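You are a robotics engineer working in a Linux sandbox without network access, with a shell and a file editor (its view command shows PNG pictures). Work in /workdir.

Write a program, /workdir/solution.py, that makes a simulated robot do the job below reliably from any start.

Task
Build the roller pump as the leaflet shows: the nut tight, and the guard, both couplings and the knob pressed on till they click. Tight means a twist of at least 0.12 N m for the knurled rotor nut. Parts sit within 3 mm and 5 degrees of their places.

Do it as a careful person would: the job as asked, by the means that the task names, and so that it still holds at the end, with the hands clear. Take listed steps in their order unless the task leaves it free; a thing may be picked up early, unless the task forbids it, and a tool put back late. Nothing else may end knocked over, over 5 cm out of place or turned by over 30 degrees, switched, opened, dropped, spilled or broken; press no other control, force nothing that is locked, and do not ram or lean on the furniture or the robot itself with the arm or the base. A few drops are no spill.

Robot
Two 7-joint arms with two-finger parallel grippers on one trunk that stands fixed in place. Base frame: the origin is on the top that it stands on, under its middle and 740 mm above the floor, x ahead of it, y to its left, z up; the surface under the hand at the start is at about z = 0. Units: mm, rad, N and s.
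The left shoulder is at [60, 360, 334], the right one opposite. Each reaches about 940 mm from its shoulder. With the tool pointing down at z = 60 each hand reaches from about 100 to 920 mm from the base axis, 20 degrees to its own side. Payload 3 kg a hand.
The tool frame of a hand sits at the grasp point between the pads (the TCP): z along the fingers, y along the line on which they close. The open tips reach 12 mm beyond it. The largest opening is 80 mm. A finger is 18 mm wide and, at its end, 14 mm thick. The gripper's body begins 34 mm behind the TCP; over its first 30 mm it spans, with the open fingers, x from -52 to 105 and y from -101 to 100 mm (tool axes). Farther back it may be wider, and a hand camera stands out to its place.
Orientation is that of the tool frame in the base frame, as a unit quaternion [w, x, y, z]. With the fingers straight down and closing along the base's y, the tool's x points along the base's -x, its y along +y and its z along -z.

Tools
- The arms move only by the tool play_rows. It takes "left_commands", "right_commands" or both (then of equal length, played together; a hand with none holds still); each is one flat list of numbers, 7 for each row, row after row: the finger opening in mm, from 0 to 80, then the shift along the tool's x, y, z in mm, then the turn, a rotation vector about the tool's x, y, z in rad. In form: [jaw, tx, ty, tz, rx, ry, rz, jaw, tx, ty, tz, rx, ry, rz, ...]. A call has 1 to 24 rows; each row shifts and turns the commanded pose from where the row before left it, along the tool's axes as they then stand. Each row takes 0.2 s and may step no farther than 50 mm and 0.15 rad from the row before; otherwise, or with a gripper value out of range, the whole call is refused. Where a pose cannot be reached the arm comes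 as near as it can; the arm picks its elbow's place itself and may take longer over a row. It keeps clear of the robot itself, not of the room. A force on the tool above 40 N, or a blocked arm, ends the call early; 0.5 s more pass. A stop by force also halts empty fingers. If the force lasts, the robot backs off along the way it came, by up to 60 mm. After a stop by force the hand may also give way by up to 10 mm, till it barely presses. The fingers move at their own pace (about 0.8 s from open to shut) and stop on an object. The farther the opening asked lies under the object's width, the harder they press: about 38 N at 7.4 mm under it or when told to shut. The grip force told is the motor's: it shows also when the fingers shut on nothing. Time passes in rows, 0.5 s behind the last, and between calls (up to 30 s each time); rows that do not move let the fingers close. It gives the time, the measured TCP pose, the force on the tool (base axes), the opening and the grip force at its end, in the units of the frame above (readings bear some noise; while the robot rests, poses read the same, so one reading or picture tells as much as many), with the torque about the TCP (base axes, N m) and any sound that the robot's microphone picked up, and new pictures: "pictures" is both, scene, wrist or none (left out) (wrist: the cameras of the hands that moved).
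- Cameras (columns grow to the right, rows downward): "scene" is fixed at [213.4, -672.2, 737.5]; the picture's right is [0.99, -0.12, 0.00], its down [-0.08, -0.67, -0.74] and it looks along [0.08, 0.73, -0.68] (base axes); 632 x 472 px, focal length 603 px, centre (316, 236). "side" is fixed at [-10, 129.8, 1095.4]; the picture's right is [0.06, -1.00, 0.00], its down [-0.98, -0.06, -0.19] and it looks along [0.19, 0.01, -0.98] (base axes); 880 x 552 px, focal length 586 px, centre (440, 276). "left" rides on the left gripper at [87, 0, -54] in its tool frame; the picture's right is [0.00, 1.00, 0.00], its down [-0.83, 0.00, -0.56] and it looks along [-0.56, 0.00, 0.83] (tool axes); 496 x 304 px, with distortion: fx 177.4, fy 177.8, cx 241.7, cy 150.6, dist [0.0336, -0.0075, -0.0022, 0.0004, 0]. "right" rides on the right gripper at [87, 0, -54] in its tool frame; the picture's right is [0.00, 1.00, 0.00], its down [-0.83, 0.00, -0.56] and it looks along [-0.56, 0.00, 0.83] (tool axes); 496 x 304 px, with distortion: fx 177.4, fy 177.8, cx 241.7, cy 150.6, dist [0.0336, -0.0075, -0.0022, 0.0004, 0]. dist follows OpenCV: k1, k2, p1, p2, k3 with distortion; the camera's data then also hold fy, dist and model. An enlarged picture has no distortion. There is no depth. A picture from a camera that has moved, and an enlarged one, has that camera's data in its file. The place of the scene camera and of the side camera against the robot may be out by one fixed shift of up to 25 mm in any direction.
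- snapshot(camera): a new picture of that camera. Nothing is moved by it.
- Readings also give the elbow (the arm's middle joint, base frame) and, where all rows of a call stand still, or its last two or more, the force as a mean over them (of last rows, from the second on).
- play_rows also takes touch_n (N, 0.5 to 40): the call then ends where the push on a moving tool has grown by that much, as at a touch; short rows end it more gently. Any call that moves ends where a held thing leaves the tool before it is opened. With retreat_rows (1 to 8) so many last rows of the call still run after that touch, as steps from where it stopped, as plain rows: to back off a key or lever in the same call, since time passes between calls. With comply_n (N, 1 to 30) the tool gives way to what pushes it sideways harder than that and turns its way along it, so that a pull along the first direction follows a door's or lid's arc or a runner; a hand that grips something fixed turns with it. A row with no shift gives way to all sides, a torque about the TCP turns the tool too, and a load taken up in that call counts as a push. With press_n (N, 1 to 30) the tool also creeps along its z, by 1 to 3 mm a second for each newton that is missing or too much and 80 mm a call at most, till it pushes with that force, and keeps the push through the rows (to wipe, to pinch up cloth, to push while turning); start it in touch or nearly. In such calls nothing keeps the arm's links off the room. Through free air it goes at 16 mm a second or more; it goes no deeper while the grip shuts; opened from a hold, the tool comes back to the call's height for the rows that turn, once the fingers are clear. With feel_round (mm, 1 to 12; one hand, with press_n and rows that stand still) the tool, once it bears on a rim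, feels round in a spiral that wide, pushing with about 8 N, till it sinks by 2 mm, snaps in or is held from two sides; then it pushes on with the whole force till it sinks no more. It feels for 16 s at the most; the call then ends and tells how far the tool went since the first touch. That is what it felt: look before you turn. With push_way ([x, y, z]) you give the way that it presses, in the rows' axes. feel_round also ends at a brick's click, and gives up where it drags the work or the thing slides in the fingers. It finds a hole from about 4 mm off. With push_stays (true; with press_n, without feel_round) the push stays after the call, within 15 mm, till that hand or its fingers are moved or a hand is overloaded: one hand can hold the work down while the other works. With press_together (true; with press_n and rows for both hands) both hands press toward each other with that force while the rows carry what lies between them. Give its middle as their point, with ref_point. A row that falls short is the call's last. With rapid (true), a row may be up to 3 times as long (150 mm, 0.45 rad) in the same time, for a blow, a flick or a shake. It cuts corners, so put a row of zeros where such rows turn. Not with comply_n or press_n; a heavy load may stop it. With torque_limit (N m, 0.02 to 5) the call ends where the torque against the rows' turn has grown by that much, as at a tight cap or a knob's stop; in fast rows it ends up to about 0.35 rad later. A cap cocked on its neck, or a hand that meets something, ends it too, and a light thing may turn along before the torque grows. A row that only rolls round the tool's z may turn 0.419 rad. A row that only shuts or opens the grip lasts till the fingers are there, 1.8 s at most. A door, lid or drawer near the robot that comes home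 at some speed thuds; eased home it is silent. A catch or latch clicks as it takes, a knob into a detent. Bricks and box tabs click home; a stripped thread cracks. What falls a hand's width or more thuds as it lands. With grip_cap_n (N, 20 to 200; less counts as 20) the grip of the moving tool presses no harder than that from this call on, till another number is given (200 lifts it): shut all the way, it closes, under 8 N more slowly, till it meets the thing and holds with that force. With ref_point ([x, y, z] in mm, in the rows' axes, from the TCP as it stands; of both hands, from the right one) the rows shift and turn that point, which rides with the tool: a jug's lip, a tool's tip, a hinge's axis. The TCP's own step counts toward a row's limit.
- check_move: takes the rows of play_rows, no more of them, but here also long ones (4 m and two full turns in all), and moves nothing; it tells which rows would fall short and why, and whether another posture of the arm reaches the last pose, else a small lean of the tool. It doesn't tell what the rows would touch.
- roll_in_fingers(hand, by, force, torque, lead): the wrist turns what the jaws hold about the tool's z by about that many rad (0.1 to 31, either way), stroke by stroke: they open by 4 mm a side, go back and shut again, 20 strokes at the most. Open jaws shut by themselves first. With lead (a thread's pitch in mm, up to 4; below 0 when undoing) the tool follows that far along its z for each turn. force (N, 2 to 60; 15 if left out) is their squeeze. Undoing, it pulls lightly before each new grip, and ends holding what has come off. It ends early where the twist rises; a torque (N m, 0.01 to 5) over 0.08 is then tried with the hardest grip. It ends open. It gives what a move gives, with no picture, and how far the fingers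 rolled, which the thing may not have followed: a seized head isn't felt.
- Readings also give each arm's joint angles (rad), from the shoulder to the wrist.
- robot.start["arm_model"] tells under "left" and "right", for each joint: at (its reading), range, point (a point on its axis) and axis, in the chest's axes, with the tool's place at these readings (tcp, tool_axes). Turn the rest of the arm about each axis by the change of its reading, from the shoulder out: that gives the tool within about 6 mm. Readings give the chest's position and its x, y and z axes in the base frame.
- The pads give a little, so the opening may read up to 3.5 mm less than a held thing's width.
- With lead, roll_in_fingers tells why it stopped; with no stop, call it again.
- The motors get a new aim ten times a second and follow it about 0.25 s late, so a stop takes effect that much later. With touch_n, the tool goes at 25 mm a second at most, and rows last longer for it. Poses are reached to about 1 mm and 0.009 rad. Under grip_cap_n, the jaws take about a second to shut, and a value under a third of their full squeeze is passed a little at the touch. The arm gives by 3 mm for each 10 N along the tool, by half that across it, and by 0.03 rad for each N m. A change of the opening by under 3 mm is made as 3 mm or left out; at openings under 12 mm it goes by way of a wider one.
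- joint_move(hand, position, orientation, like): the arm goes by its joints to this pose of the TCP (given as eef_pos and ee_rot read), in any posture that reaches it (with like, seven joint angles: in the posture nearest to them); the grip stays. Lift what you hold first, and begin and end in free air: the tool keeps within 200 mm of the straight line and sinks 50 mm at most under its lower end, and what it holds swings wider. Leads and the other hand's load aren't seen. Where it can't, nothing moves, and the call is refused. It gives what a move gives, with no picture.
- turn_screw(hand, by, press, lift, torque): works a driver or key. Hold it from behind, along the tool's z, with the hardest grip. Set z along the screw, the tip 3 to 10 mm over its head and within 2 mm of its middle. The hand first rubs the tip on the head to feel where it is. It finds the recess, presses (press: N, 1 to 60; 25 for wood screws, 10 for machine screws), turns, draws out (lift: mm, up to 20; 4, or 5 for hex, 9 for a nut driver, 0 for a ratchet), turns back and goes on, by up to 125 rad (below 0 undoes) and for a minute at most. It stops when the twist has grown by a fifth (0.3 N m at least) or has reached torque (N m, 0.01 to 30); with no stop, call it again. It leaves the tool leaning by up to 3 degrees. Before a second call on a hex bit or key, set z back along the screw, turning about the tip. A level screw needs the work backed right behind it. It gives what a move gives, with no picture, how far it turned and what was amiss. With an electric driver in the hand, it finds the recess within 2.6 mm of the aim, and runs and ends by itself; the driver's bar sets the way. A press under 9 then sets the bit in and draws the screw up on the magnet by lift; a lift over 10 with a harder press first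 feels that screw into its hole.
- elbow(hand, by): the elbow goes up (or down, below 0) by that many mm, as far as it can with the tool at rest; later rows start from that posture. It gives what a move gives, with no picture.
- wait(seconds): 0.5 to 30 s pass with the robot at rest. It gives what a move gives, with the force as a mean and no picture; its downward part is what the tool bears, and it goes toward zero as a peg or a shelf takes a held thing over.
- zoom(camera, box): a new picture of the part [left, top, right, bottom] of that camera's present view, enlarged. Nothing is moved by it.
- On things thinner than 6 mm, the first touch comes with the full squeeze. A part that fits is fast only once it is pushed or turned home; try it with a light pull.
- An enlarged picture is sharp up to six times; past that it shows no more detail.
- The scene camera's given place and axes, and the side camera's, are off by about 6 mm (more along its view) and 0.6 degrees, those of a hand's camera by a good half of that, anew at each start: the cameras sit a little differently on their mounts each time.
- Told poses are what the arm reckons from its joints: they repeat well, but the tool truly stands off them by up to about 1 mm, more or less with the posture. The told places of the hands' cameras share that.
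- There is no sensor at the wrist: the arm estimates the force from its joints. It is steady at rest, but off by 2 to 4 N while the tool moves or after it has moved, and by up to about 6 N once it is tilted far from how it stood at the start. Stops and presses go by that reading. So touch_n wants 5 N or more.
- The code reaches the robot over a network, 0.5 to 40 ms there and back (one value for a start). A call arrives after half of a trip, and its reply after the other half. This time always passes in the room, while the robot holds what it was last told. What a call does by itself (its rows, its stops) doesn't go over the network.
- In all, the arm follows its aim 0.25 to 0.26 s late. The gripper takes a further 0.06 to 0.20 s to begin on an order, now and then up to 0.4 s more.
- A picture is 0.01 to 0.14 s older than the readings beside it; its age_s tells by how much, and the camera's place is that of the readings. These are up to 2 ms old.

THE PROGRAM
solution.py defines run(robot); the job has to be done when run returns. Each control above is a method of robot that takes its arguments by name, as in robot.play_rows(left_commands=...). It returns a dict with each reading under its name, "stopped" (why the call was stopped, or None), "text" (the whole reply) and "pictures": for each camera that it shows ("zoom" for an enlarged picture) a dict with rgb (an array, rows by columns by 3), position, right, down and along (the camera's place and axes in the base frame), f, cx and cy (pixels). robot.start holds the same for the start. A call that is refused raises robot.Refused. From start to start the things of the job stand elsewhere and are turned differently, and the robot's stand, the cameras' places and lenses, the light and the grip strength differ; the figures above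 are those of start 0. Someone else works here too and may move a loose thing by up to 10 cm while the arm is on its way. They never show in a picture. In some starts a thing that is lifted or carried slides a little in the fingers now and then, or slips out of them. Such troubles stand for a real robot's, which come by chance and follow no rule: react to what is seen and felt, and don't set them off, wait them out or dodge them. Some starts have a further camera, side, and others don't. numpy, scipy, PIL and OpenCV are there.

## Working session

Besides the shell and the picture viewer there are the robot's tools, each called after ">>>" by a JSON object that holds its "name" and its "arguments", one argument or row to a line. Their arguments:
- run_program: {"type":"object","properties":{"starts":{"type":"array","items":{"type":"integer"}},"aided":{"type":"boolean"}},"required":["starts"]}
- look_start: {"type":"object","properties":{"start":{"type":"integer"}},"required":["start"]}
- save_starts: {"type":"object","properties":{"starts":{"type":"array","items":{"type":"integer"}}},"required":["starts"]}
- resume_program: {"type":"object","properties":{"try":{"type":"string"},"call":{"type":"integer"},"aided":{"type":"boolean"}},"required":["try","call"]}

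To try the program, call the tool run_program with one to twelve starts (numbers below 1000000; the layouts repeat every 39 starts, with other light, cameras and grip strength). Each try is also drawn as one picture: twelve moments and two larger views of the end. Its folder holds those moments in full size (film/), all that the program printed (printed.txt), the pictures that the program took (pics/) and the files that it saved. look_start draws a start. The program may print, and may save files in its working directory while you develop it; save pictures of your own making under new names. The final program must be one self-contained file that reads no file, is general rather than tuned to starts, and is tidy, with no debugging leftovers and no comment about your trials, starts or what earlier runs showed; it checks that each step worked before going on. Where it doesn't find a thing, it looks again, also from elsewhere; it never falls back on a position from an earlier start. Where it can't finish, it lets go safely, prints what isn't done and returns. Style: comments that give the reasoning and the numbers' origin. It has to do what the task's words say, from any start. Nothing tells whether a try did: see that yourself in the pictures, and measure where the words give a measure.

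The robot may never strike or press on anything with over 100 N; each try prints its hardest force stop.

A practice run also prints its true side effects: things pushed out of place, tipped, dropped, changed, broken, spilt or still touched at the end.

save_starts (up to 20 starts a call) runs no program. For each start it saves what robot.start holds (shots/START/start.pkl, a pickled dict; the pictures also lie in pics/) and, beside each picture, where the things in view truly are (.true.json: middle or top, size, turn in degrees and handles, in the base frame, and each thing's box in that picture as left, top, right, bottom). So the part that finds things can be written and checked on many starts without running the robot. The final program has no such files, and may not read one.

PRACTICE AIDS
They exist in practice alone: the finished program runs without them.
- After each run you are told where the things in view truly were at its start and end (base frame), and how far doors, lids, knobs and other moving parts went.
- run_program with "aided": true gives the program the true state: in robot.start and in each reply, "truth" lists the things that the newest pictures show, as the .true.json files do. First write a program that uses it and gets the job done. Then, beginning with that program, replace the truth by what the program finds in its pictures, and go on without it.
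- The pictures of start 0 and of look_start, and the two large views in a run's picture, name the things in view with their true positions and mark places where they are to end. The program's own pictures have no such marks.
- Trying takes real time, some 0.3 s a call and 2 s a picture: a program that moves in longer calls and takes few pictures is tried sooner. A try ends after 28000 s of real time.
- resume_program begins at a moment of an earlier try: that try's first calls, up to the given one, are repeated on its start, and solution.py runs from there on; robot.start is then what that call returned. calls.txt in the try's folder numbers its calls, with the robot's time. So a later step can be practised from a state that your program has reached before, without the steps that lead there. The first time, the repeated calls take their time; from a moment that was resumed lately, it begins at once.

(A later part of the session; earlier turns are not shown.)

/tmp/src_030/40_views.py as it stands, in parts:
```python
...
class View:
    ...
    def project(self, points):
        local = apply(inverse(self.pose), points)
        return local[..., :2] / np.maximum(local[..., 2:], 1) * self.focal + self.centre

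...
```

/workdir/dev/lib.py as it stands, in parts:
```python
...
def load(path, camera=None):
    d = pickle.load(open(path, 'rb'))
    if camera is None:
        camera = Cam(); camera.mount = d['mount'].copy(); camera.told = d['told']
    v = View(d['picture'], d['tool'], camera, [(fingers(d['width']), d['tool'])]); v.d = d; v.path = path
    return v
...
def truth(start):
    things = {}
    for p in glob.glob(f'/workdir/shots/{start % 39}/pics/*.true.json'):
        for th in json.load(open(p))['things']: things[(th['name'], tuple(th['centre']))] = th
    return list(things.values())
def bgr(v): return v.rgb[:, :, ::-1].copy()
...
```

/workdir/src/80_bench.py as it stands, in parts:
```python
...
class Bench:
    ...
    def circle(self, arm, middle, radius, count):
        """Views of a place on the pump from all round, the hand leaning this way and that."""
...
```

>>> {"name": "run_program", "arguments": {
  "starts": [8,20,30,37,38,4,5,15,19,46,50,45]
}}

```text
start 8: the program ran to its end; ended at 99 s after 78 calls; force stops 3, the hardest at 40 N; side effects: pressed on wally- with the arm or base; picture: runs/033_start8/film.png
truly, at the start (base frame, mm): pump rotor middle [161.0, 52.0, 16.0], turned 14.0 degrees; nylon roller middle [254.0, 33.0, 9.0], turned -67.0 degrees; nylon roller middle [278.0, -81.0, 9.0], turned -131.0 degrees; nylon roller middle [252.0, 309.0, 9.0], turned 25.0 degrees; nylon roller middle [291.0, 181.0, 9.0], turned 92.0 degrees; rotor plate middle [361.0, 225.0, 4.0], turned 32.0 degrees; hose cassette middle [292.0, -202.0, 25.0], turned 171.0 degrees; knurled rotor nut middle [11.0, 256.0, 7.0], turned -16.0 degrees; rotor guard middle [202.0, -531.0, 12.0], turned -112.0 degrees; inlet coupling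 middle [321.0, -387.0, 9.0], turned 27.0 degrees; outlet coupling middle [306.0, 70.0, 9.0], turned -30.0 degrees; speed knob middle [40.0, -229.0, 9.0], turned 152.0 degrees; pump leaflet middle [521.0, -116.0, 133.0], turned -90.0 degrees
truly, at the end (base frame, mm): pump rotor middle [161.0, 52.0, 16.0], turned 14.0 degrees; nylon roller middle [254.0, 33.0, 9.0], turned -67.0 degrees; nylon roller middle [278.0, -81.0, 9.0], turned -131.0 degrees; nylon roller middle [252.0, 309.0, 9.0], turned 25.0 degrees; nylon roller middle [291.0, 181.0, 9.0], turned 92.0 degrees; rotor plate middle [361.0, 225.0, 4.0], turned 32.0 degrees; hose cassette middle [292.0, -202.0, 25.0], turned 171.0 degrees; knurled rotor nut middle [11.0, 256.0, 7.0], turned -16.0 degrees; rotor guard middle [202.0, -531.0, 12.0], turned -112.0 degrees; inlet coupling middle [321.0, -387.0, 9.0], turned 27.0 degrees; outlet coupling middle [306.0, 70.0, 9.0], turned -30.0 degrees; speed knob middle [40.0, -229.0, 9.0], turned 152.0 degrees; meter cover middle [305.0, 700.0, 23.0], turned -90.0 degrees; meter chassis middle [175.0, 700.0, 32.0], turned -90.0 degrees; filtered sample flask middle [190.0, -855.0, 9.0], turned -95.0 degrees; optics block middle [186.0, 870.0, 10.0], turned -90.0 degrees
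Stopped, since the pump's base was not found. Not fitted: rotor, roller, roller, roller, roller, plate, nut, cassette, guard, knob, outlet coupling, inlet coupling.

start 20: the program ran to its end; ended at 73 s after 70 calls; force stops 0; side effects: none; picture: runs/033_start20/film.png
truly, at the start (base frame, mm): pump rotor middle [163.0, 76.0, 16.0], turned 88.0 degrees; nylon roller middle [348.0, 477.0, 9.0], turned 65.0 degrees; nylon roller middle [178.0, 201.0, 9.0], turned -154.0 degrees; nylon roller middle [95.0, 197.0, 9.0], turned -128.0 degrees; nylon roller middle [375.0, 233.0, 9.0], turned -130.0 degrees; rotor plate middle [191.0, 371.0, 4.0], turned 28.0 degrees; hose cassette middle [303.0, 382.0, 25.0], turned 92.0 degrees; knurled rotor nut middle [425.0, 413.0, 7.0], turned -83.0 degrees; rotor guard middle [214.0, -107.0, 12.0], turned -133.0 degrees; inlet coupling middle [193.0, 250.0, 9.0], turned 52.0 degrees; outlet coupling middle [299.0, -244.0, 9.0], turned -44.0 degrees; speed knob middle [488.0, -178.0, 9.0], turned 28.0 degrees; pump leaflet middle [574.0, 199.0, 133.0], turned -90.0 degrees; thumb nut middle [360.0, 655.0, 9.0], turned 90.0 degrees; thumb nut middle [360.0, 720.0, 9.0], turned 90.0 degrees; reading knob middle [435.0, 740.0, 9.0], turned 90.0 degrees
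truly, at the end (base frame, mm): pump rotor middle [163.0, 76.0, 16.0], turned 88.0 degrees; nylon roller middle [348.0, 477.0, 9.0], turned 65.0 degrees; nylon roller middle [178.0, 201.0, 9.0], turned -154.0 degrees; nylon roller middle [95.0, 197.0, 9.0], turned -128.0 degrees; nylon roller middle [375.0, 233.0, 9.0], turned -130.0 degrees; rotor plate middle [191.0, 371.0, 4.0], turned 28.0 degrees; hose cassette middle [303.0, 382.0, 25.0], turned 92.0 degrees; knurled rotor nut middle [425.0, 413.0, 7.0], turned -83.0 degrees; rotor guard middle [214.0, -107.0, 12.0], turned -133.0 degrees; inlet coupling middle [193.0, 250.0, 9.0], turned 52.0 degrees; outlet coupling middle [299.0, -244.0, 9.0], turned -44.0 degrees; speed knob middle [488.0, -178.0, 9.0], turned 28.0 degrees; main board middle [275.0, 775.0, 25.0], turned -90.0 degrees; white sample box wall top middle [240.0, -764.0, 2.0], turned to -0.0 degrees (shut 90.0, open 0.0); white sample box inner wall middle [240.0, -732.0, 2.0], turned to -0.0 degrees (shut 90.0, open 0.0); white sample box front wall middle [240.0, -797.0, 2.0], turned to -0.0 degrees (shut 90.0, open 0.0)
truly, parts that move: white sample box wall top turns from 90 (shut) to 0 (open) degrees: -0 at the start, -0 to -0 on the way, -0 at the end; white sample box inner wall turns from 90 (shut) to 0 (open) degrees: -0 at the start, -0 to -0 on the way, -0 at the end; white sample box front wall turns from 90 (shut) to 0 (open) degrees: -0 at the start, -0 to -0 on the way, -0 at the end
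Stopped, since the pump's base was not found. Not fitted: rotor, roller, roller, roller, roller, plate, nut, cassette, guard, knob, outlet coupling, inlet coupling.

start 30: the program ran to its end; ended at 69 s after 58 calls; force stops 0; side effects: none; picture: runs/033_start30/film.png
truly, at the start (base frame, mm): pump rotor middle [102.0, 172.0, 16.0], turned -16.0 degrees; nylon roller middle [328.0, -155.0, 9.0], turned -26.0 degrees; nylon roller middle [242.0, -173.0, 9.0], turned 115.0 degrees; nylon roller middle [449.0, 230.0, 9.0], turned -64.0 degrees; nylon roller middle [185.0, 311.0, 9.0], turned -149.0 degrees; rotor plate middle [414.0, 154.0, 4.0], turned 136.0 degrees; hose cassette middle [423.0, -97.0, 25.0], turned -91.0 degrees; knurled rotor nut middle [398.0, 235.0, 7.0], turned -36.0 degrees; rotor guard middle [218.0, -266.0, 12.0], turned -75.0 degrees; inlet coupling middle [330.0, -226.0, 9.0], turned -32.0 degrees; outlet coupling middle [416.0, 47.0, 9.0], turned 20.0 degrees; speed knob middle [156.0, -102.0, 9.0], turned -60.0 degrees; pump leaflet middle [597.0, -10.0, 133.0], turned -88.0 degrees
truly, at the end (base frame, mm): pump rotor middle [102.0, 172.0, 16.0], turned -16.0 degrees; nylon roller middle [328.0, -155.0, 9.0], turned -26.0 degrees; nylon roller middle [242.0, -173.0, 9.0], turned 115.0 degrees; nylon roller middle [449.0, 230.0, 9.0], turned -64.0 degrees; nylon roller middle [185.0, 311.0, 9.0], turned -149.0 degrees; rotor plate middle [414.0, 154.0, 4.0], turned 136.0 degrees; hose cassette middle [423.0, -97.0, 25.0], turned -91.0 degrees; knurled rotor nut middle [398.0, 235.0, 7.0], turned -36.0 degrees; rotor guard middle [218.0, -266.0, 12.0], turned -75.0 degrees; inlet coupling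 middle [330.0, -226.0, 9.0], turned -32.0 degrees; outlet coupling middle [416.0, 47.0, 9.0], turned 20.0 degrees; pond sample flask middle [190.0, -805.0, 9.0], turned -86.0 degrees; filtered sample flask middle [290.0, -805.0, 9.0], turned -95.0 degrees; meter cover middle [405.0, 750.0, 23.0], turned -90.0 degrees
Stopped, since the left camera could not be calibrated on the base. Not fitted: rotor, roller, roller, roller, roller, plate, nut, cassette, guard, knob, outlet coupling, inlet coupling.

start 37: the program ran to its end; ended at 82 s after 70 calls; force stops 0; side effects: none; picture: runs/033_start37/film.png
truly, at the start (base frame, mm): pump rotor middle [345.0, 226.0, 16.0], turned -54.0 degrees; nylon roller middle [457.0, 356.0, 9.0], turned -153.0 degrees; nylon roller middle [412.0, 54.0, 9.0], turned -72.0 degrees; nylon roller middle [458.0, 288.0, 9.0], turned -22.0 degrees; nylon roller middle [219.0, 104.0, 9.0], turned -53.0 degrees; rotor plate middle [305.0, 313.0, 4.0], turned 113.0 degrees; hose cassette middle [421.0, -52.0, 25.0], turned -93.0 degrees; knurled rotor nut middle [336.0, 89.0, 7.0], turned 106.0 degrees; rotor guard middle [396.0, -255.0, 12.0], turned -8.0 degrees; inlet coupling middle [352.0, -404.0, 9.0], turned -34.0 degrees; outlet coupling middle [210.0, -173.0, 9.0], turned -134.0 degrees; speed knob middle [440.0, -154.0, 9.0], turned -120.0 degrees; pump leaflet middle [598.0, 28.0, 133.0], turned -93.0 degrees; thumb nut middle [360.0, 455.0, 9.0], turned 90.0 degrees; reading knob middle [435.0, 540.0, 9.0], turned 90.0 degrees; thumb nut middle [360.0, 520.0, 9.0], turned 90.0 degrees
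truly, at the end (base frame, mm): pump rotor middle [345.0, 226.0, 16.0], turned -54.0 degrees; nylon roller middle [457.0, 356.0, 9.0], turned -153.0 degrees; nylon roller middle [412.0, 54.0, 9.0], turned -72.0 degrees; nylon roller middle [458.0, 288.0, 9.0], turned -22.0 degrees; rotor plate middle [305.0, 313.0, 4.0], turned 113.0 degrees; hose cassette middle [421.0, -52.0, 25.0], turned -93.0 degrees; knurled rotor nut middle [336.0, 89.0, 7.0], turned 106.0 degrees; rotor guard middle [396.0, -255.0, 12.0], turned -8.0 degrees; inlet coupling middle [352.0, -404.0, 9.0], turned -34.0 degrees; speed knob middle [440.0, -154.0, 9.0], turned -120.0 degrees; pond sample flask middle [190.0, -805.0, 9.0], turned -86.0 degrees; meter chassis middle [275.0, 750.0, 32.0], turned -90.0 degrees; filtered sample flask middle [290.0, -805.0, 9.0], turned -95.0 degrees; meter cover middle [405.0, 750.0, 23.0], turned -90.0 degrees; optics block middle [286.0, 920.0, 10.0], turned -90.0 degrees
Stopped, since the pump's base was not found. Not fitted: rotor, roller, roller, roller, roller, plate, nut, cassette, guard, knob, outlet coupling, inlet coupling.

start 38: the program ran to its end; ended at 67 s after 58 calls; force stops 0; side effects: none; picture: runs/033_start38/film.png
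truly, at the start (base frame, mm): pump rotor middle [93.0, -37.0, 16.0], turned 60.0 degrees; nylon roller middle [170.0, 23.0, 9.0], turned 66.0 degrees; nylon roller middle [369.0, -103.0, 9.0], turned -168.0 degrees; nylon roller middle [328.0, 114.0, 9.0], turned -31.0 degrees; nylon roller middle [112.0, 207.0, 9.0], turned 78.0 degrees; rotor plate middle [319.0, 253.0, 4.0], turned -156.0 degrees; hose cassette middle [453.0, -48.0, 25.0], turned 89.0 degrees; knurled rotor nut middle [472.0, 89.0, 7.0], turned 175.0 degrees; rotor guard middle [235.0, -237.0, 12.0], turned -54.0 degrees; inlet coupling middle [501.0, -359.0, 9.0], turned -133.0 degrees; outlet coupling middle [360.0, -328.0, 9.0], turned -28.0 degrees; speed knob middle [433.0, -165.0, 9.0], turned -77.0 degrees; pump leaflet middle [619.0, -63.0, 133.0], turned -90.0 degrees
truly, at the end (base frame, mm): pump rotor middle [93.0, -37.0, 16.0], turned 60.0 degrees; nylon roller middle [170.0, 23.0, 9.0], turned 66.0 degrees; nylon roller middle [369.0, -103.0, 9.0], turned -168.0 degrees; nylon roller middle [328.0, 114.0, 9.0], turned -31.0 degrees; nylon roller middle [112.0, 207.0, 9.0], turned 78.0 degrees; rotor plate middle [319.0, 253.0, 4.0], turned -156.0 degrees; hose cassette middle [453.0, -48.0, 25.0], turned 89.0 degrees; knurled rotor nut middle [472.0, 89.0, 7.0], turned 175.0 degrees; rotor guard middle [235.0, -237.0, 12.0], turned -54.0 degrees; inlet coupling middle [501.0, -359.0, 9.0], turned -133.0 degrees; outlet coupling middle [360.0, -328.0, 9.0], turned -28.0 degrees; speed knob middle [433.0, -165.0, 9.0], turned -77.0 degrees; pond sample flask middle [190.0, -805.0, 9.0], turned -86.0 degrees; meter chassis middle [275.0, 750.0, 32.0], turned -90.0 degrees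; filtered sample flask middle [290.0, -805.0, 9.0], turned -95.0 degrees; meter cover middle [405.0, 750.0, 23.0], turned -90.0 degrees
Stopped, since the left camera could not be calibrated on the base. Not fitted: rotor, roller, roller, roller, roller, plate, nut, cassette, guard, knob, outlet coupling, inlet coupling.

start 4: the program ran to its end; ended at 66 s after 58 calls; force stops 0; side effects: none; picture: runs/033_start4/film.png
truly, at the start (base frame, mm): pump rotor middle [328.0, 338.0, 16.0], turned -13.0 degrees; nylon roller middle [262.0, -116.0, 9.0], turned 23.0 degrees; nylon roller middle [146.0, 272.0, 9.0], turned 43.0 degrees; nylon roller middle [348.0, -176.0, 9.0], turned 28.0 degrees; nylon roller middle [498.0, 296.0, 9.0], turned 157.0 degrees; rotor plate middle [341.0, 223.0, 4.0], turned 97.0 degrees; hose cassette middle [71.0, 144.0, 25.0], turned -49.0 degrees; knurled rotor nut middle [423.0, 135.0, 7.0], turned 169.0 degrees; rotor guard middle [123.0, -170.0, 12.0], turned 85.0 degrees; inlet coupling middle [455.0, -26.0, 9.0], turned -112.0 degrees; outlet coupling middle [123.0, -18.0, 9.0], turned 59.0 degrees; speed knob middle [310.0, -130.0, 9.0], turned -2.0 degrees; pump leaflet middle [598.0, -74.0, 133.0], turned -92.0 degrees; thumb nut middle [360.0, 555.0, 9.0], turned 90.0 degrees; reading knob middle [435.0, 640.0, 9.0], turned 90.0 degrees; thumb nut middle [360.0, 620.0, 9.0], turned 90.0 degrees
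truly, at the end (base frame, mm): pump rotor middle [328.0, 338.0, 16.0], turned -13.0 degrees; nylon roller middle [262.0, -116.0, 9.0], turned 23.0 degrees; nylon roller middle [146.0, 272.0, 9.0], turned 43.0 degrees; nylon roller middle [348.0, -176.0, 9.0], turned 28.0 degrees; nylon roller middle [498.0, 296.0, 9.0], turned 157.0 degrees; rotor plate middle [341.0, 223.0, 4.0], turned 97.0 degrees; hose cassette middle [71.0, 144.0, 25.0], turned -49.0 degrees; knurled rotor nut middle [423.0, 135.0, 7.0], turned 169.0 degrees; rotor guard middle [123.0, -170.0, 12.0], turned 85.0 degrees; inlet coupling middle [455.0, -26.0, 9.0], turned -112.0 degrees; outlet coupling middle [123.0, -18.0, 9.0], turned 59.0 degrees; speed knob middle [310.0, -130.0, 9.0], turned -2.0 degrees; pond sample flask middle [190.0, -705.0, 9.0], turned -86.0 degrees; filtered sample flask middle [290.0, -705.0, 9.0], turned -95.0 degrees; white sample box inner wall middle [240.0, -832.0, 2.0], turned to -0.0 degrees (shut 90.0, open 0.0); main board middle [275.0, 675.0, 25.0], turned -90.0 degrees
truly, parts that move: white sample box inner wall turns from 90 (shut) to 0 (open) degrees: -0 at the start, -0 to -0 on the way, -0 at the end
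Stopped, since the left camera could not be calibrated on the base. Not fitted: rotor, roller, roller, roller, roller, plate, nut, cassette, guard, knob, outlet coupling, inlet coupling.

start 5: the program ran to its end; ended at 66 s after 58 calls; force stops 0; side effects: none; picture: runs/033_start5/film.png
truly, at the start (base frame, mm): pump rotor middle [208.0, 169.0, 16.0], turned 174.0 degrees; nylon roller middle [97.0, 21.0, 9.0], turned -40.0 degrees; nylon roller middle [488.0, 132.0, 9.0], turned -82.0 degrees; nylon roller middle [247.0, 13.0, 9.0], turned 175.0 degrees; nylon roller middle [296.0, 35.0, 9.0], turned -141.0 degrees; rotor plate middle [396.0, 110.0, 4.0], turned -164.0 degrees; hose cassette middle [432.0, -21.0, 25.0], turned 107.0 degrees; knurled rotor nut middle [186.0, -28.0, 7.0], turned -128.0 degrees; rotor guard middle [270.0, -345.0, 12.0], turned 107.0 degrees; inlet coupling middle [398.0, -207.0, 9.0], turned -171.0 degrees; outlet coupling middle [175.0, -362.0, 9.0], turned -121.0 degrees; speed knob middle [465.0, -372.0, 9.0], turned 149.0 degrees; pump leaflet middle [624.0, -142.0, 133.0], turned -90.0 degrees
truly, at the end (base frame, mm): pump rotor middle [208.0, 169.0, 16.0], turned 174.0 degrees; nylon roller middle [97.0, 21.0, 9.0], turned -40.0 degrees; nylon roller middle [488.0, 132.0, 9.0], turned -82.0 degrees; nylon roller middle [247.0, 13.0, 9.0], turned 175.0 degrees; nylon roller middle [296.0, 35.0, 9.0], turned -141.0 degrees; rotor plate middle [396.0, 110.0, 4.0], turned -164.0 degrees; hose cassette middle [432.0, -21.0, 25.0], turned 107.0 degrees; knurled rotor nut middle [186.0, -28.0, 7.0], turned -128.0 degrees; rotor guard middle [270.0, -345.0, 12.0], turned 107.0 degrees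; inlet coupling middle [398.0, -207.0, 9.0], turned -171.0 degrees; outlet coupling middle [175.0, -362.0, 9.0], turned -121.0 degrees; speed knob middle [465.0, -372.0, 9.0], turned 149.0 degrees; meter chassis middle [275.0, 650.0, 32.0], turned -90.0 degrees; pond sample flask middle [190.0, -905.0, 9.0], turned -86.0 degrees; filtered sample flask middle [290.0, -905.0, 9.0], turned -95.0 degrees
Stopped, since the left camera could not be calibrated on the base. Not fitted: rotor, roller, roller, roller, roller, plate, nut, cassette, guard, knob, outlet coupling, inlet coupling.

start 15: the program ran to its end; ended at 75 s after 69 calls; force stops 0; side effects: none; picture: runs/033_start15/film.png
truly, at the start (base frame, mm): pump rotor middle [300.0, 117.0, 16.0], turned 140.0 degrees; nylon roller middle [355.0, 237.0, 9.0], turned 93.0 degrees; nylon roller middle [421.0, 161.0, 9.0], turned -67.0 degrees; nylon roller middle [354.0, 40.0, 9.0], turned 39.0 degrees; nylon roller middle [245.0, 393.0, 9.0], turned -9.0 degrees; rotor plate middle [152.0, 240.0, 4.0], turned -9.0 degrees; hose cassette middle [380.0, -57.0, 25.0], turned -96.0 degrees; knurled rotor nut middle [226.0, 149.0, 7.0], turned 72.0 degrees; rotor guard middle [289.0, -368.0, 12.0], turned -52.0 degrees; inlet coupling middle [232.0, -198.0, 9.0], turned -178.0 degrees; outlet coupling middle [107.0, 2.0, 9.0], turned 121.0 degrees; pump leaflet middle [569.0, -50.0, 133.0], turned -90.0 degrees
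truly, at the end (base frame, mm): pump rotor middle [300.0, 117.0, 16.0], turned 140.0 degrees; nylon roller middle [355.0, 237.0, 9.0], turned 93.0 degrees; nylon roller middle [421.0, 161.0, 9.0], turned -67.0 degrees; nylon roller middle [354.0, 40.0, 9.0], turned 39.0 degrees; nylon roller middle [245.0, 393.0, 9.0], turned -9.0 degrees; rotor plate middle [152.0, 240.0, 4.0], turned -9.0 degrees; hose cassette middle [380.0, -57.0, 25.0], turned -96.0 degrees; knurled rotor nut middle [226.0, 149.0, 7.0], turned 72.0 degrees; rotor guard middle [289.0, -368.0, 12.0], turned -52.0 degrees; inlet coupling middle [232.0, -198.0, 9.0], turned -178.0 degrees; outlet coupling middle [107.0, 2.0, 9.0], turned 121.0 degrees; speed knob middle [68.0, -205.0, 9.0], turned -161.0 degrees; meter chassis middle [225.0, 750.0, 32.0], turned -90.0 degrees; filtered sample flask middle [240.0, -805.0, 9.0], turned -95.0 degrees; pond sample flask middle [140.0, -805.0, 9.0], turned -86.0 degrees; meter cover middle [355.0, 750.0, 23.0], turned -90.0 degrees
Stopped, since the left camera could not be calibrated on the base. Not fitted: rotor, roller, roller, roller, roller, plate, nut, cassette, guard, knob, outlet coupling, inlet coupling.

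start 19: the program ran to its end; ended at 77 s after 69 calls; force stops 0; side effects: none; picture: runs/033_start19/film.png
truly, at the start (base frame, mm): pump rotor middle [128.0, -143.0, 16.0], turned -116.0 degrees; nylon roller middle [26.0, 207.0, 9.0], turned -101.0 degrees; nylon roller middle [338.0, 68.0, 9.0], turned -117.0 degrees; nylon roller middle [336.0, 159.0, 9.0], turned 50.0 degrees; nylon roller middle [245.0, 158.0, 9.0], turned 35.0 degrees; rotor plate middle [192.0, 282.0, 4.0], turned 8.0 degrees; hose cassette middle [362.0, -36.0, 25.0], turned 147.0 degrees; knurled rotor nut middle [314.0, 270.0, 7.0], turned -4.0 degrees; rotor guard middle [481.0, -221.0, 12.0], turned -64.0 degrees; inlet coupling middle [406.0, 91.0, 9.0], turned 75.0 degrees; outlet coupling middle [321.0, -166.0, 9.0], turned -118.0 degrees; speed knob middle [243.0, -257.0, 9.0], turned 133.0 degrees; pump leaflet middle [557.0, 131.0, 133.0], turned -92.0 degrees; thumb nut middle [310.0, 505.0, 9.0], turned 90.0 degrees
truly, at the end (base frame, mm): pump rotor middle [128.0, -143.0, 16.0], turned -116.0 degrees; nylon roller middle [26.0, 207.0, 9.0], turned -101.0 degrees; nylon roller middle [338.0, 68.0, 9.0], turned -117.0 degrees; nylon roller middle [336.0, 159.0, 9.0], turned 50.0 degrees; nylon roller middle [245.0, 158.0, 9.0], turned 35.0 degrees; rotor plate middle [192.0, 282.0, 4.0], turned 8.0 degrees; hose cassette middle [362.0, -36.0, 25.0], turned 147.0 degrees; knurled rotor nut middle [314.0, 270.0, 7.0], turned -4.0 degrees; rotor guard middle [481.0, -221.0, 12.0], turned -64.0 degrees; inlet coupling middle [406.0, 91.0, 9.0], turned 75.0 degrees; outlet coupling middle [321.0, -166.0, 9.0], turned -118.0 degrees; speed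 knob middle [243.0, -257.0, 9.0], turned 133.0 degrees; filtered sample flask middle [240.0, -755.0, 9.0], turned -95.0 degrees; meter chassis middle [225.0, 800.0, 32.0], turned -90.0 degrees; pond sample flask middle [140.0, -755.0, 9.0], turned -86.0 degrees; meter cover middle [355.0, 800.0, 23.0], turned -90.0 degrees
Stopped, since the left camera could not be calibrated on the base. Not fitted: rotor, roller, roller, roller, roller, plate, nut, cassette, guard, knob, outlet coupling, inlet coupling.

start 46: the program ran to its end; ended at 93 s after 78 calls; force stops 0; side effects: none; picture: runs/033_start46/film.png
truly, at the start (base frame, mm): pump rotor middle [117.0, -49.0, 16.0], turned 98.0 degrees; nylon roller middle [384.0, 52.0, 9.0], turned -139.0 degrees; nylon roller middle [380.0, 159.0, 9.0], turned 152.0 degrees; nylon roller middle [127.0, 23.0, 9.0], turned 88.0 degrees; nylon roller middle [367.0, -16.0, 9.0], turned 141.0 degrees; rotor plate middle [163.0, 166.0, 4.0], turned -127.0 degrees; hose cassette middle [407.0, -155.0, 25.0], turned -15.0 degrees; knurled rotor nut middle [228.0, 229.0, 7.0], turned -177.0 degrees; rotor guard middle [227.0, -233.0, 12.0], turned -95.0 degrees; inlet coupling middle [461.0, 95.0, 9.0], turned -31.0 degrees; outlet coupling middle [320.0, 126.0, 9.0], turned 50.0 degrees; speed knob middle [338.0, -280.0, 9.0], turned -118.0 degrees; pump leaflet middle [619.0, -50.0, 133.0], turned -90.0 degrees
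truly, at the end (base frame, mm): pump rotor middle [117.0, -49.0, 16.0], turned 98.0 degrees; nylon roller middle [384.0, 52.0, 9.0], turned -139.0 degrees; nylon roller middle [380.0, 159.0, 9.0], turned 152.0 degrees; nylon roller middle [127.0, 23.0, 9.0], turned 88.0 degrees; nylon roller middle [367.0, -16.0, 9.0], turned 141.0 degrees; rotor plate middle [163.0, 166.0, 4.0], turned -127.0 degrees; hose cassette middle [407.0, -155.0, 25.0], turned -15.0 degrees; knurled rotor nut middle [228.0, 229.0, 7.0], turned -177.0 degrees; rotor guard middle [227.0, -233.0, 12.0], turned -95.0 degrees; inlet coupling middle [461.0, 95.0, 9.0], turned -31.0 degrees; outlet coupling middle [320.0, 126.0, 9.0], turned 50.0 degrees; speed knob middle [338.0, -280.0, 9.0], turned -118.0 degrees; pond sample flask middle [190.0, -805.0, 9.0], turned -86.0 degrees; meter chassis middle [275.0, 750.0, 32.0], turned -90.0 degrees; filtered sample flask middle [290.0, -805.0, 9.0], turned -95.0 degrees; meter cover middle [405.0, 750.0, 23.0], turned -90.0 degrees
Stopped, since the left camera could not be calibrated on the base. Not fitted: rotor, roller, roller, roller, roller, plate, nut, cassette, guard, knob, outlet coupling, inlet coupling.

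start 50: the program ran to its end; ended at 67 s after 58 calls; force stops 0; side effects: none; picture: runs/033_start50/film.png
truly, at the start (base frame, mm): pump rotor middle [115.0, -151.0, 16.0], turned 17.0 degrees; nylon roller middle [339.0, 103.0, 9.0], turned -139.0 degrees; nylon roller middle [436.0, 213.0, 9.0], turned -176.0 degrees; nylon roller middle [279.0, 155.0, 9.0], turned 19.0 degrees; nylon roller middle [203.0, 244.0, 9.0], turned -8.0 degrees; rotor plate middle [370.0, 344.0, 4.0], turned 103.0 degrees; hose cassette middle [432.0, -58.0, 25.0], turned 72.0 degrees; knurled rotor nut middle [363.0, 170.0, 7.0], turned 89.0 degrees; rotor guard middle [302.0, -265.0, 12.0], turned -115.0 degrees; inlet coupling middle [395.0, 118.0, 9.0], turned 172.0 degrees; outlet coupling middle [487.0, -240.0, 9.0], turned 171.0 degrees; speed knob middle [453.0, -421.0, 9.0], turned -130.0 degrees; pump leaflet middle [622.0, -70.0, 133.0], turned -91.0 degrees; reading knob middle [435.0, 540.0, 9.0], turned 90.0 degrees
truly, at the end (base frame, mm): pump rotor middle [115.0, -151.0, 16.0], turned 17.0 degrees; nylon roller middle [339.0, 103.0, 9.0], turned -139.0 degrees; nylon roller middle [436.0, 213.0, 9.0], turned -176.0 degrees; nylon roller middle [279.0, 155.0, 9.0], turned 19.0 degrees; nylon roller middle [203.0, 244.0, 9.0], turned -8.0 degrees; rotor plate middle [370.0, 344.0, 4.0], turned 103.0 degrees; hose cassette middle [432.0, -58.0, 25.0], turned 72.0 degrees; knurled rotor nut middle [363.0, 170.0, 7.0], turned 89.0 degrees; rotor guard middle [302.0, -265.0, 12.0], turned -115.0 degrees; inlet coupling middle [395.0, 118.0, 9.0], turned 172.0 degrees; outlet coupling middle [487.0, -240.0, 9.0], turned 171.0 degrees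; speed knob middle [453.0, -421.0, 9.0], turned -130.0 degrees; pond sample flask middle [190.0, -805.0, 9.0], turned -86.0 degrees; filtered sample flask middle [290.0, -805.0, 9.0], turned -95.0 degrees
Stopped, since the left camera could not be calibrated on the base. Not fitted: rotor, roller, roller, roller, roller, plate, nut, cassette, guard, knob, outlet coupling, inlet coupling.

start 45: the program ran to its end; ended at 65 s after 58 calls; force stops 0; side effects: none; picture: runs/033_start45/film.png
truly, at the start (base frame, mm): pump rotor middle [225.0, 383.0, 16.0], turned -110.0 degrees; nylon roller middle [250.0, 133.0, 9.0], turned 75.0 degrees; nylon roller middle [140.0, -20.0, 9.0], turned 14.0 degrees; nylon roller middle [210.0, 82.0, 9.0], turned 175.0 degrees; nylon roller middle [449.0, -179.0, 9.0], turned 16.0 degrees; rotor plate middle [346.0, 131.0, 4.0], turned -176.0 degrees; hose cassette middle [416.0, 25.0, 25.0], turned -167.0 degrees; knurled rotor nut middle [292.0, 340.0, 7.0], turned -127.0 degrees; rotor guard middle [111.0, -158.0, 12.0], turned 125.0 degrees; inlet coupling middle [414.0, -80.0, 9.0], turned -31.0 degrees; outlet coupling middle [433.0, -237.0, 9.0], turned -117.0 degrees; speed knob middle [342.0, -273.0, 9.0], turned -158.0 degrees; pump leaflet middle [619.0, -50.0, 133.0], turned -90.0 degrees; thumb nut middle [360.0, 455.0, 9.0], turned 90.0 degrees; reading knob middle [435.0, 540.0, 9.0], turned 90.0 degrees; thumb nut middle [360.0, 520.0, 9.0], turned 90.0 degrees
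truly, at the end (base frame, mm): pump rotor middle [225.0, 383.0, 16.0], turned -110.0 degrees; nylon roller middle [250.0, 133.0, 9.0], turned 75.0 degrees; nylon roller middle [140.0, -20.0, 9.0], turned 14.0 degrees; nylon roller middle [210.0, 82.0, 9.0], turned 175.0 degrees; nylon roller middle [449.0, -179.0, 9.0], turned 16.0 degrees; rotor plate middle [346.0, 131.0, 4.0], turned -176.0 degrees; hose cassette middle [416.0, 25.0, 25.0], turned -167.0 degrees; knurled rotor nut middle [292.0, 340.0, 7.0], turned -127.0 degrees; rotor guard middle [111.0, -158.0, 12.0], turned 125.0 degrees; inlet coupling middle [414.0, -80.0, 9.0], turned -31.0 degrees; outlet coupling middle [433.0, -237.0, 9.0], turned -117.0 degrees; speed knob middle [342.0, -273.0, 9.0], turned -158.0 degrees; pond sample flask middle [190.0, -805.0, 9.0], turned -86.0 degrees; meter chassis middle [275.0, 750.0, 32.0], turned -90.0 degrees; filtered sample flask middle [290.0, -805.0, 9.0], turned -95.0 degrees; meter cover middle [405.0, 750.0, 23.0], turned -90.0 degrees
Stopped, since the left camera could not be calibrated on the base. Not fitted: rotor, roller, roller, roller, roller, plate, nut, cassette, guard, knob, outlet coupling, inlet coupling.
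```

```bash
cd /workdir && for s in 8 50 20; do echo "== $s"; cut -c1-330 runs/033_start$s/log.txt | head -30; done
```

```text
== 8
[81s v30]     #54 joint_move [510.7, 278.1, 480.9] the left wrist leant on something, up to 217 N | hardest press of base, trunk or arm so far: 49 N | stopped (left hand): the arm was blocked
[82s v30]     #55 joint_move [430.1, 359.8, 420.1] the left wrist leant on something, up to 7 N | hardest press of base, trunk or arm so far: 49 N
[83s v30]     #56 joint_move [495.8, 179.1, 428.3] the left wrist leant on something, up to 36 N | hardest press of base, trunk or arm so far: 49 N | stopped (left hand): the force on the tool passed its limit at 40 N (the readings are from after the stop)
[83s v30]     #58 play_rows [495.2, 178.5, 428.6] the left wrist leant on something, up to 38 N | hardest press of base, trunk or arm so far: 49 N | stop 2 (left hand): the arm was blocked (hand on something outside)
[83s v30]    go: insisting left [500. 120. 420.] [0.129, 0.014, 0.194, 1.765, 0.155, 1.81, 0.356]
[83s v30]     #59 play_rows [495.2, 178.5, 428.6] the left wrist leant on something, up to 8 N | hardest press of base, trunk or arm so far: 49 N
[84s v30]     #60 joint_move [430.3, 158.2, 420.4] the left wrist leant on something, up to 7 N | hardest press of base, trunk or arm so far: 49 N
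[86s v30]     #62 play_rows [466.7, 132.3, 426.8] the left wrist leant on something, up to 348 N | hardest press of base, trunk or arm so far: 316 N | stop 6 (left hand): the arm was blocked (hand on something outside)
[93s v30]     #63 play_rows [466.8, 132.3, 426.8] hardest press of base, trunk or arm so far: 316 N
[94s v30]     #64 joint_move [210.1, 760.0, 420.3] hardest press of base, trunk or arm so far: 316 N
[95s v30]     #65 play_rows [210.7, -759.5, 415.7] hardest press of base, trunk or arm so far: 316 N
[96s v30]     #66 joint_move [526.1, -453.0, 407.7] the right wrist leant on something, up to 55 N | hardest press of base, trunk or arm so far: 316 N | stopped (right hand): the force on the tool passed its limit at 40 N (the readings are from after the stop)
[96s v30]     #67 joint_move [430.3, -360.2, 420.1] the right wrist leant on something, up to 41 N | hardest press of base, trunk or arm so far: 316 N
[97s v30]     #68 joint_move [492.5, -175.4, 417.2] the right wrist leant on something, up to 85 N | hardest press of base, trunk or arm so far: 316 N | stopped (right hand): the arm was blocked (hand on something outside)
[98s v30]     #70 play_rows [491.7, -175.3, 417.8] the right wrist leant on something, up to 26 N | hardest press of base, trunk or arm so far: 316 N | stop 2 (right hand): the arm was blocked (hand on something outside)
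[98s v30]    go: insisting right [ 500. -120.  420.] [-0.059, 0.03, 0.408, 1.773, 0.12, 1.81, 0.394]
[98s v30]     #71 play_rows [492.0, -175.2, 419.9] the right wrist leant on something, up to 6 N | hardest press of base, trunk or arm so far: 316 N
[99s v30]     #72 joint_move [430.2, -158.1, 419.8] hardest press of base, trunk or arm so far: 316 N
[100s v30]     #74 play_rows [484.5, -128.2, 421.9] the right wrist leant on something, up to 42 N | hardest press of base, trunk or arm so far: 316 N | stop 6 (right hand): the force on the tool passed its limit at 40 N (the readings are from after the stop)
[100s v30]     #75 play_rows [484.5, -128.1, 421.9] the right wrist leant on something, up to 38 N | hardest press of base, trunk or arm so far: 316 N
[101s v30]     #76 joint_move [472.3, -130.2, 422.7] the right wrist leant on something, up to 40 N | hardest press of base, trunk or arm so far: 316 N | stopped (right hand): the arm was blocked (hand on something outside)
[102s v30]     #77 joint_move [430.0, -360.7, 419.9] hardest press of base, trunk or arm so far: 316 N
[103s v30]     #78 joint_move [209.6, -760.8, 420.0] hardest press of base, trunk or arm so far: 316 N
== 50
[39s v16] calibrated left 6 first [ -8.27   8.16   9.01  -1.86   0.39 -22.73] mount [ -2.06   0.67 -23.26] [-0.06 -0.15 -0.01] base [419.88 -79.42 101.53] 57.50 [0.05, 0.18, 0.03, 0.21, 0.09, 0.08]
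[56s v22] calibrated left 6 first [-2.2   3.64 -1.92  3.1  -5.56 -9.97] mount [  1.13  -5.11 -33.  ] [ 0.08 -0.14 -0.  ] base [418.01 -74.84 100.83] 57.64 [0.05, 0.12, 0.05, 0.14, 0.07, 0.15]
== 20cut: runs/033_start20/log.txt: No such file or directory
```

View /workdir/runs/033_start8/film.png

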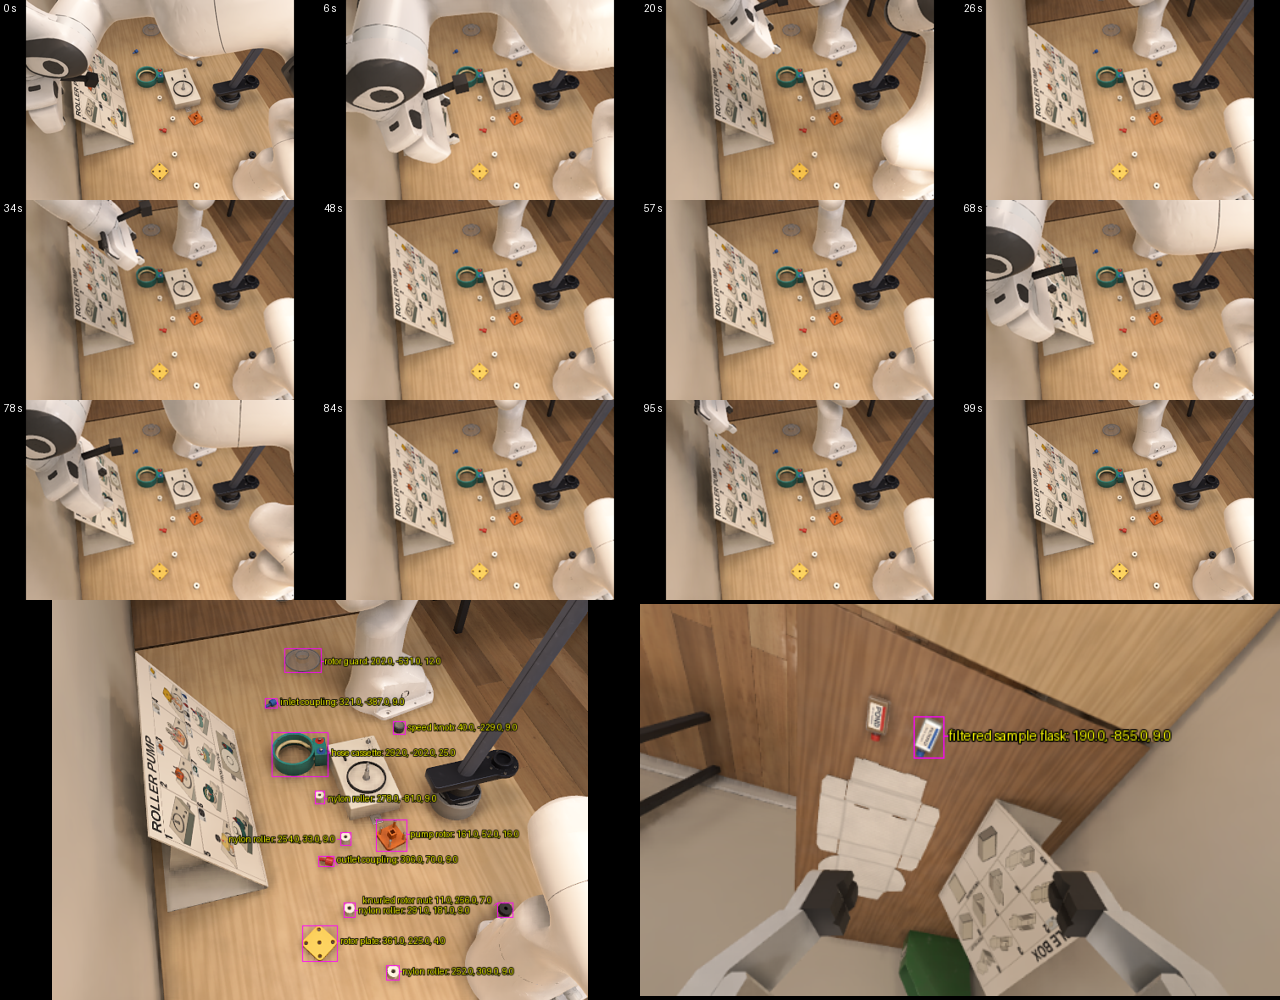

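```bash
cd /workdir && cat > /tmp/t.py <<'E'
exec(open('/workdir/dev/offline.py').read())
ims=[]
for s in (8,15,20,50):
    v=load(f'/workdir/runs/033_start{s}/v001.pkl')
    im=cv2.resize(bgr(v),None,fx=1.3,fy=1.3)
    for x,c in ((620,(0,0,255)),(670,(0,255,0)),(720,(255,0,0)),(770,(0,255,255))):
        P=np.array([(x,y,0) for y in range(-600,900,30)],float)
        for u in v.project(P)*1.3: cv2.circle(im,tuple(u.astype(int)),1,c,-1)
    ims.append(im)
cv2.imwrite('/tmp/m.png',np.vstack([np.hstack(ims[:2]),np.hstack(ims[2:])]))
for s in range(39):
    st=pickle.load(open(f'/workdir/shots/{s}/start.pkl','rb'))
    print(s,[int(t['centre'][0]) for t in truth(s) if 'leaflet' in t['name']],[int(t['centre'][0]) for t in truth(s) if 'chassis' in t['name']],int(st['left_eef_pos'][0]),int(st['right_eef_pos'][0]),end=' | ')
E
python3 /tmp/t.py
```

```text
0 [573] [] 425 485 | 1 [619] [] 644 494 | 2 [617] [] 616 539 | 3 [615] [] 621 587 | 4 [598] [] 527 542 | 5 [624] [] 657 427 | 6 [619] [] 526 532 | 7 [619] [] 587 587 | 8 [521] [] 583 458 | 9 [619] [] 575 459 | 10 [569] [] 431 556 | 11 [622] [] 575 621 | 12 [615] [] 645 634 | 13 [621] [] 552 586 | 14 [619] [] 508 634 | 15 [569] [] 603 473 | 16 [569] [] 463 591 | 17 [569] [] 479 575 | 18 [615] [] 474 564 | 19 [557] [] 499 622 | 20 [574] [] 440 621 | 21 [611] [] 504 482 | 22 [622] [] 486 512 | 23 [604] [] 515 590 | 24 [563] [] 544 535 | 25 [609] [] 573 325 | 26 [622] [] 672 446 | 27 [627] [] 449 545 | 28 [603] [] 479 599 | 29 [623] [] 589 586 | 30 [597] [] 497 619 | 31 [611] [] 413 481 | 32 [619] [] 589 614 | 33 [617] [] 542 676 | 34 [612] [] 643 530 | 35 [514] [] 571 539 | 36 [624] [] 643 529 | 37 [598] [] 606 504 | 38 [619] [] 614 499 | 
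```

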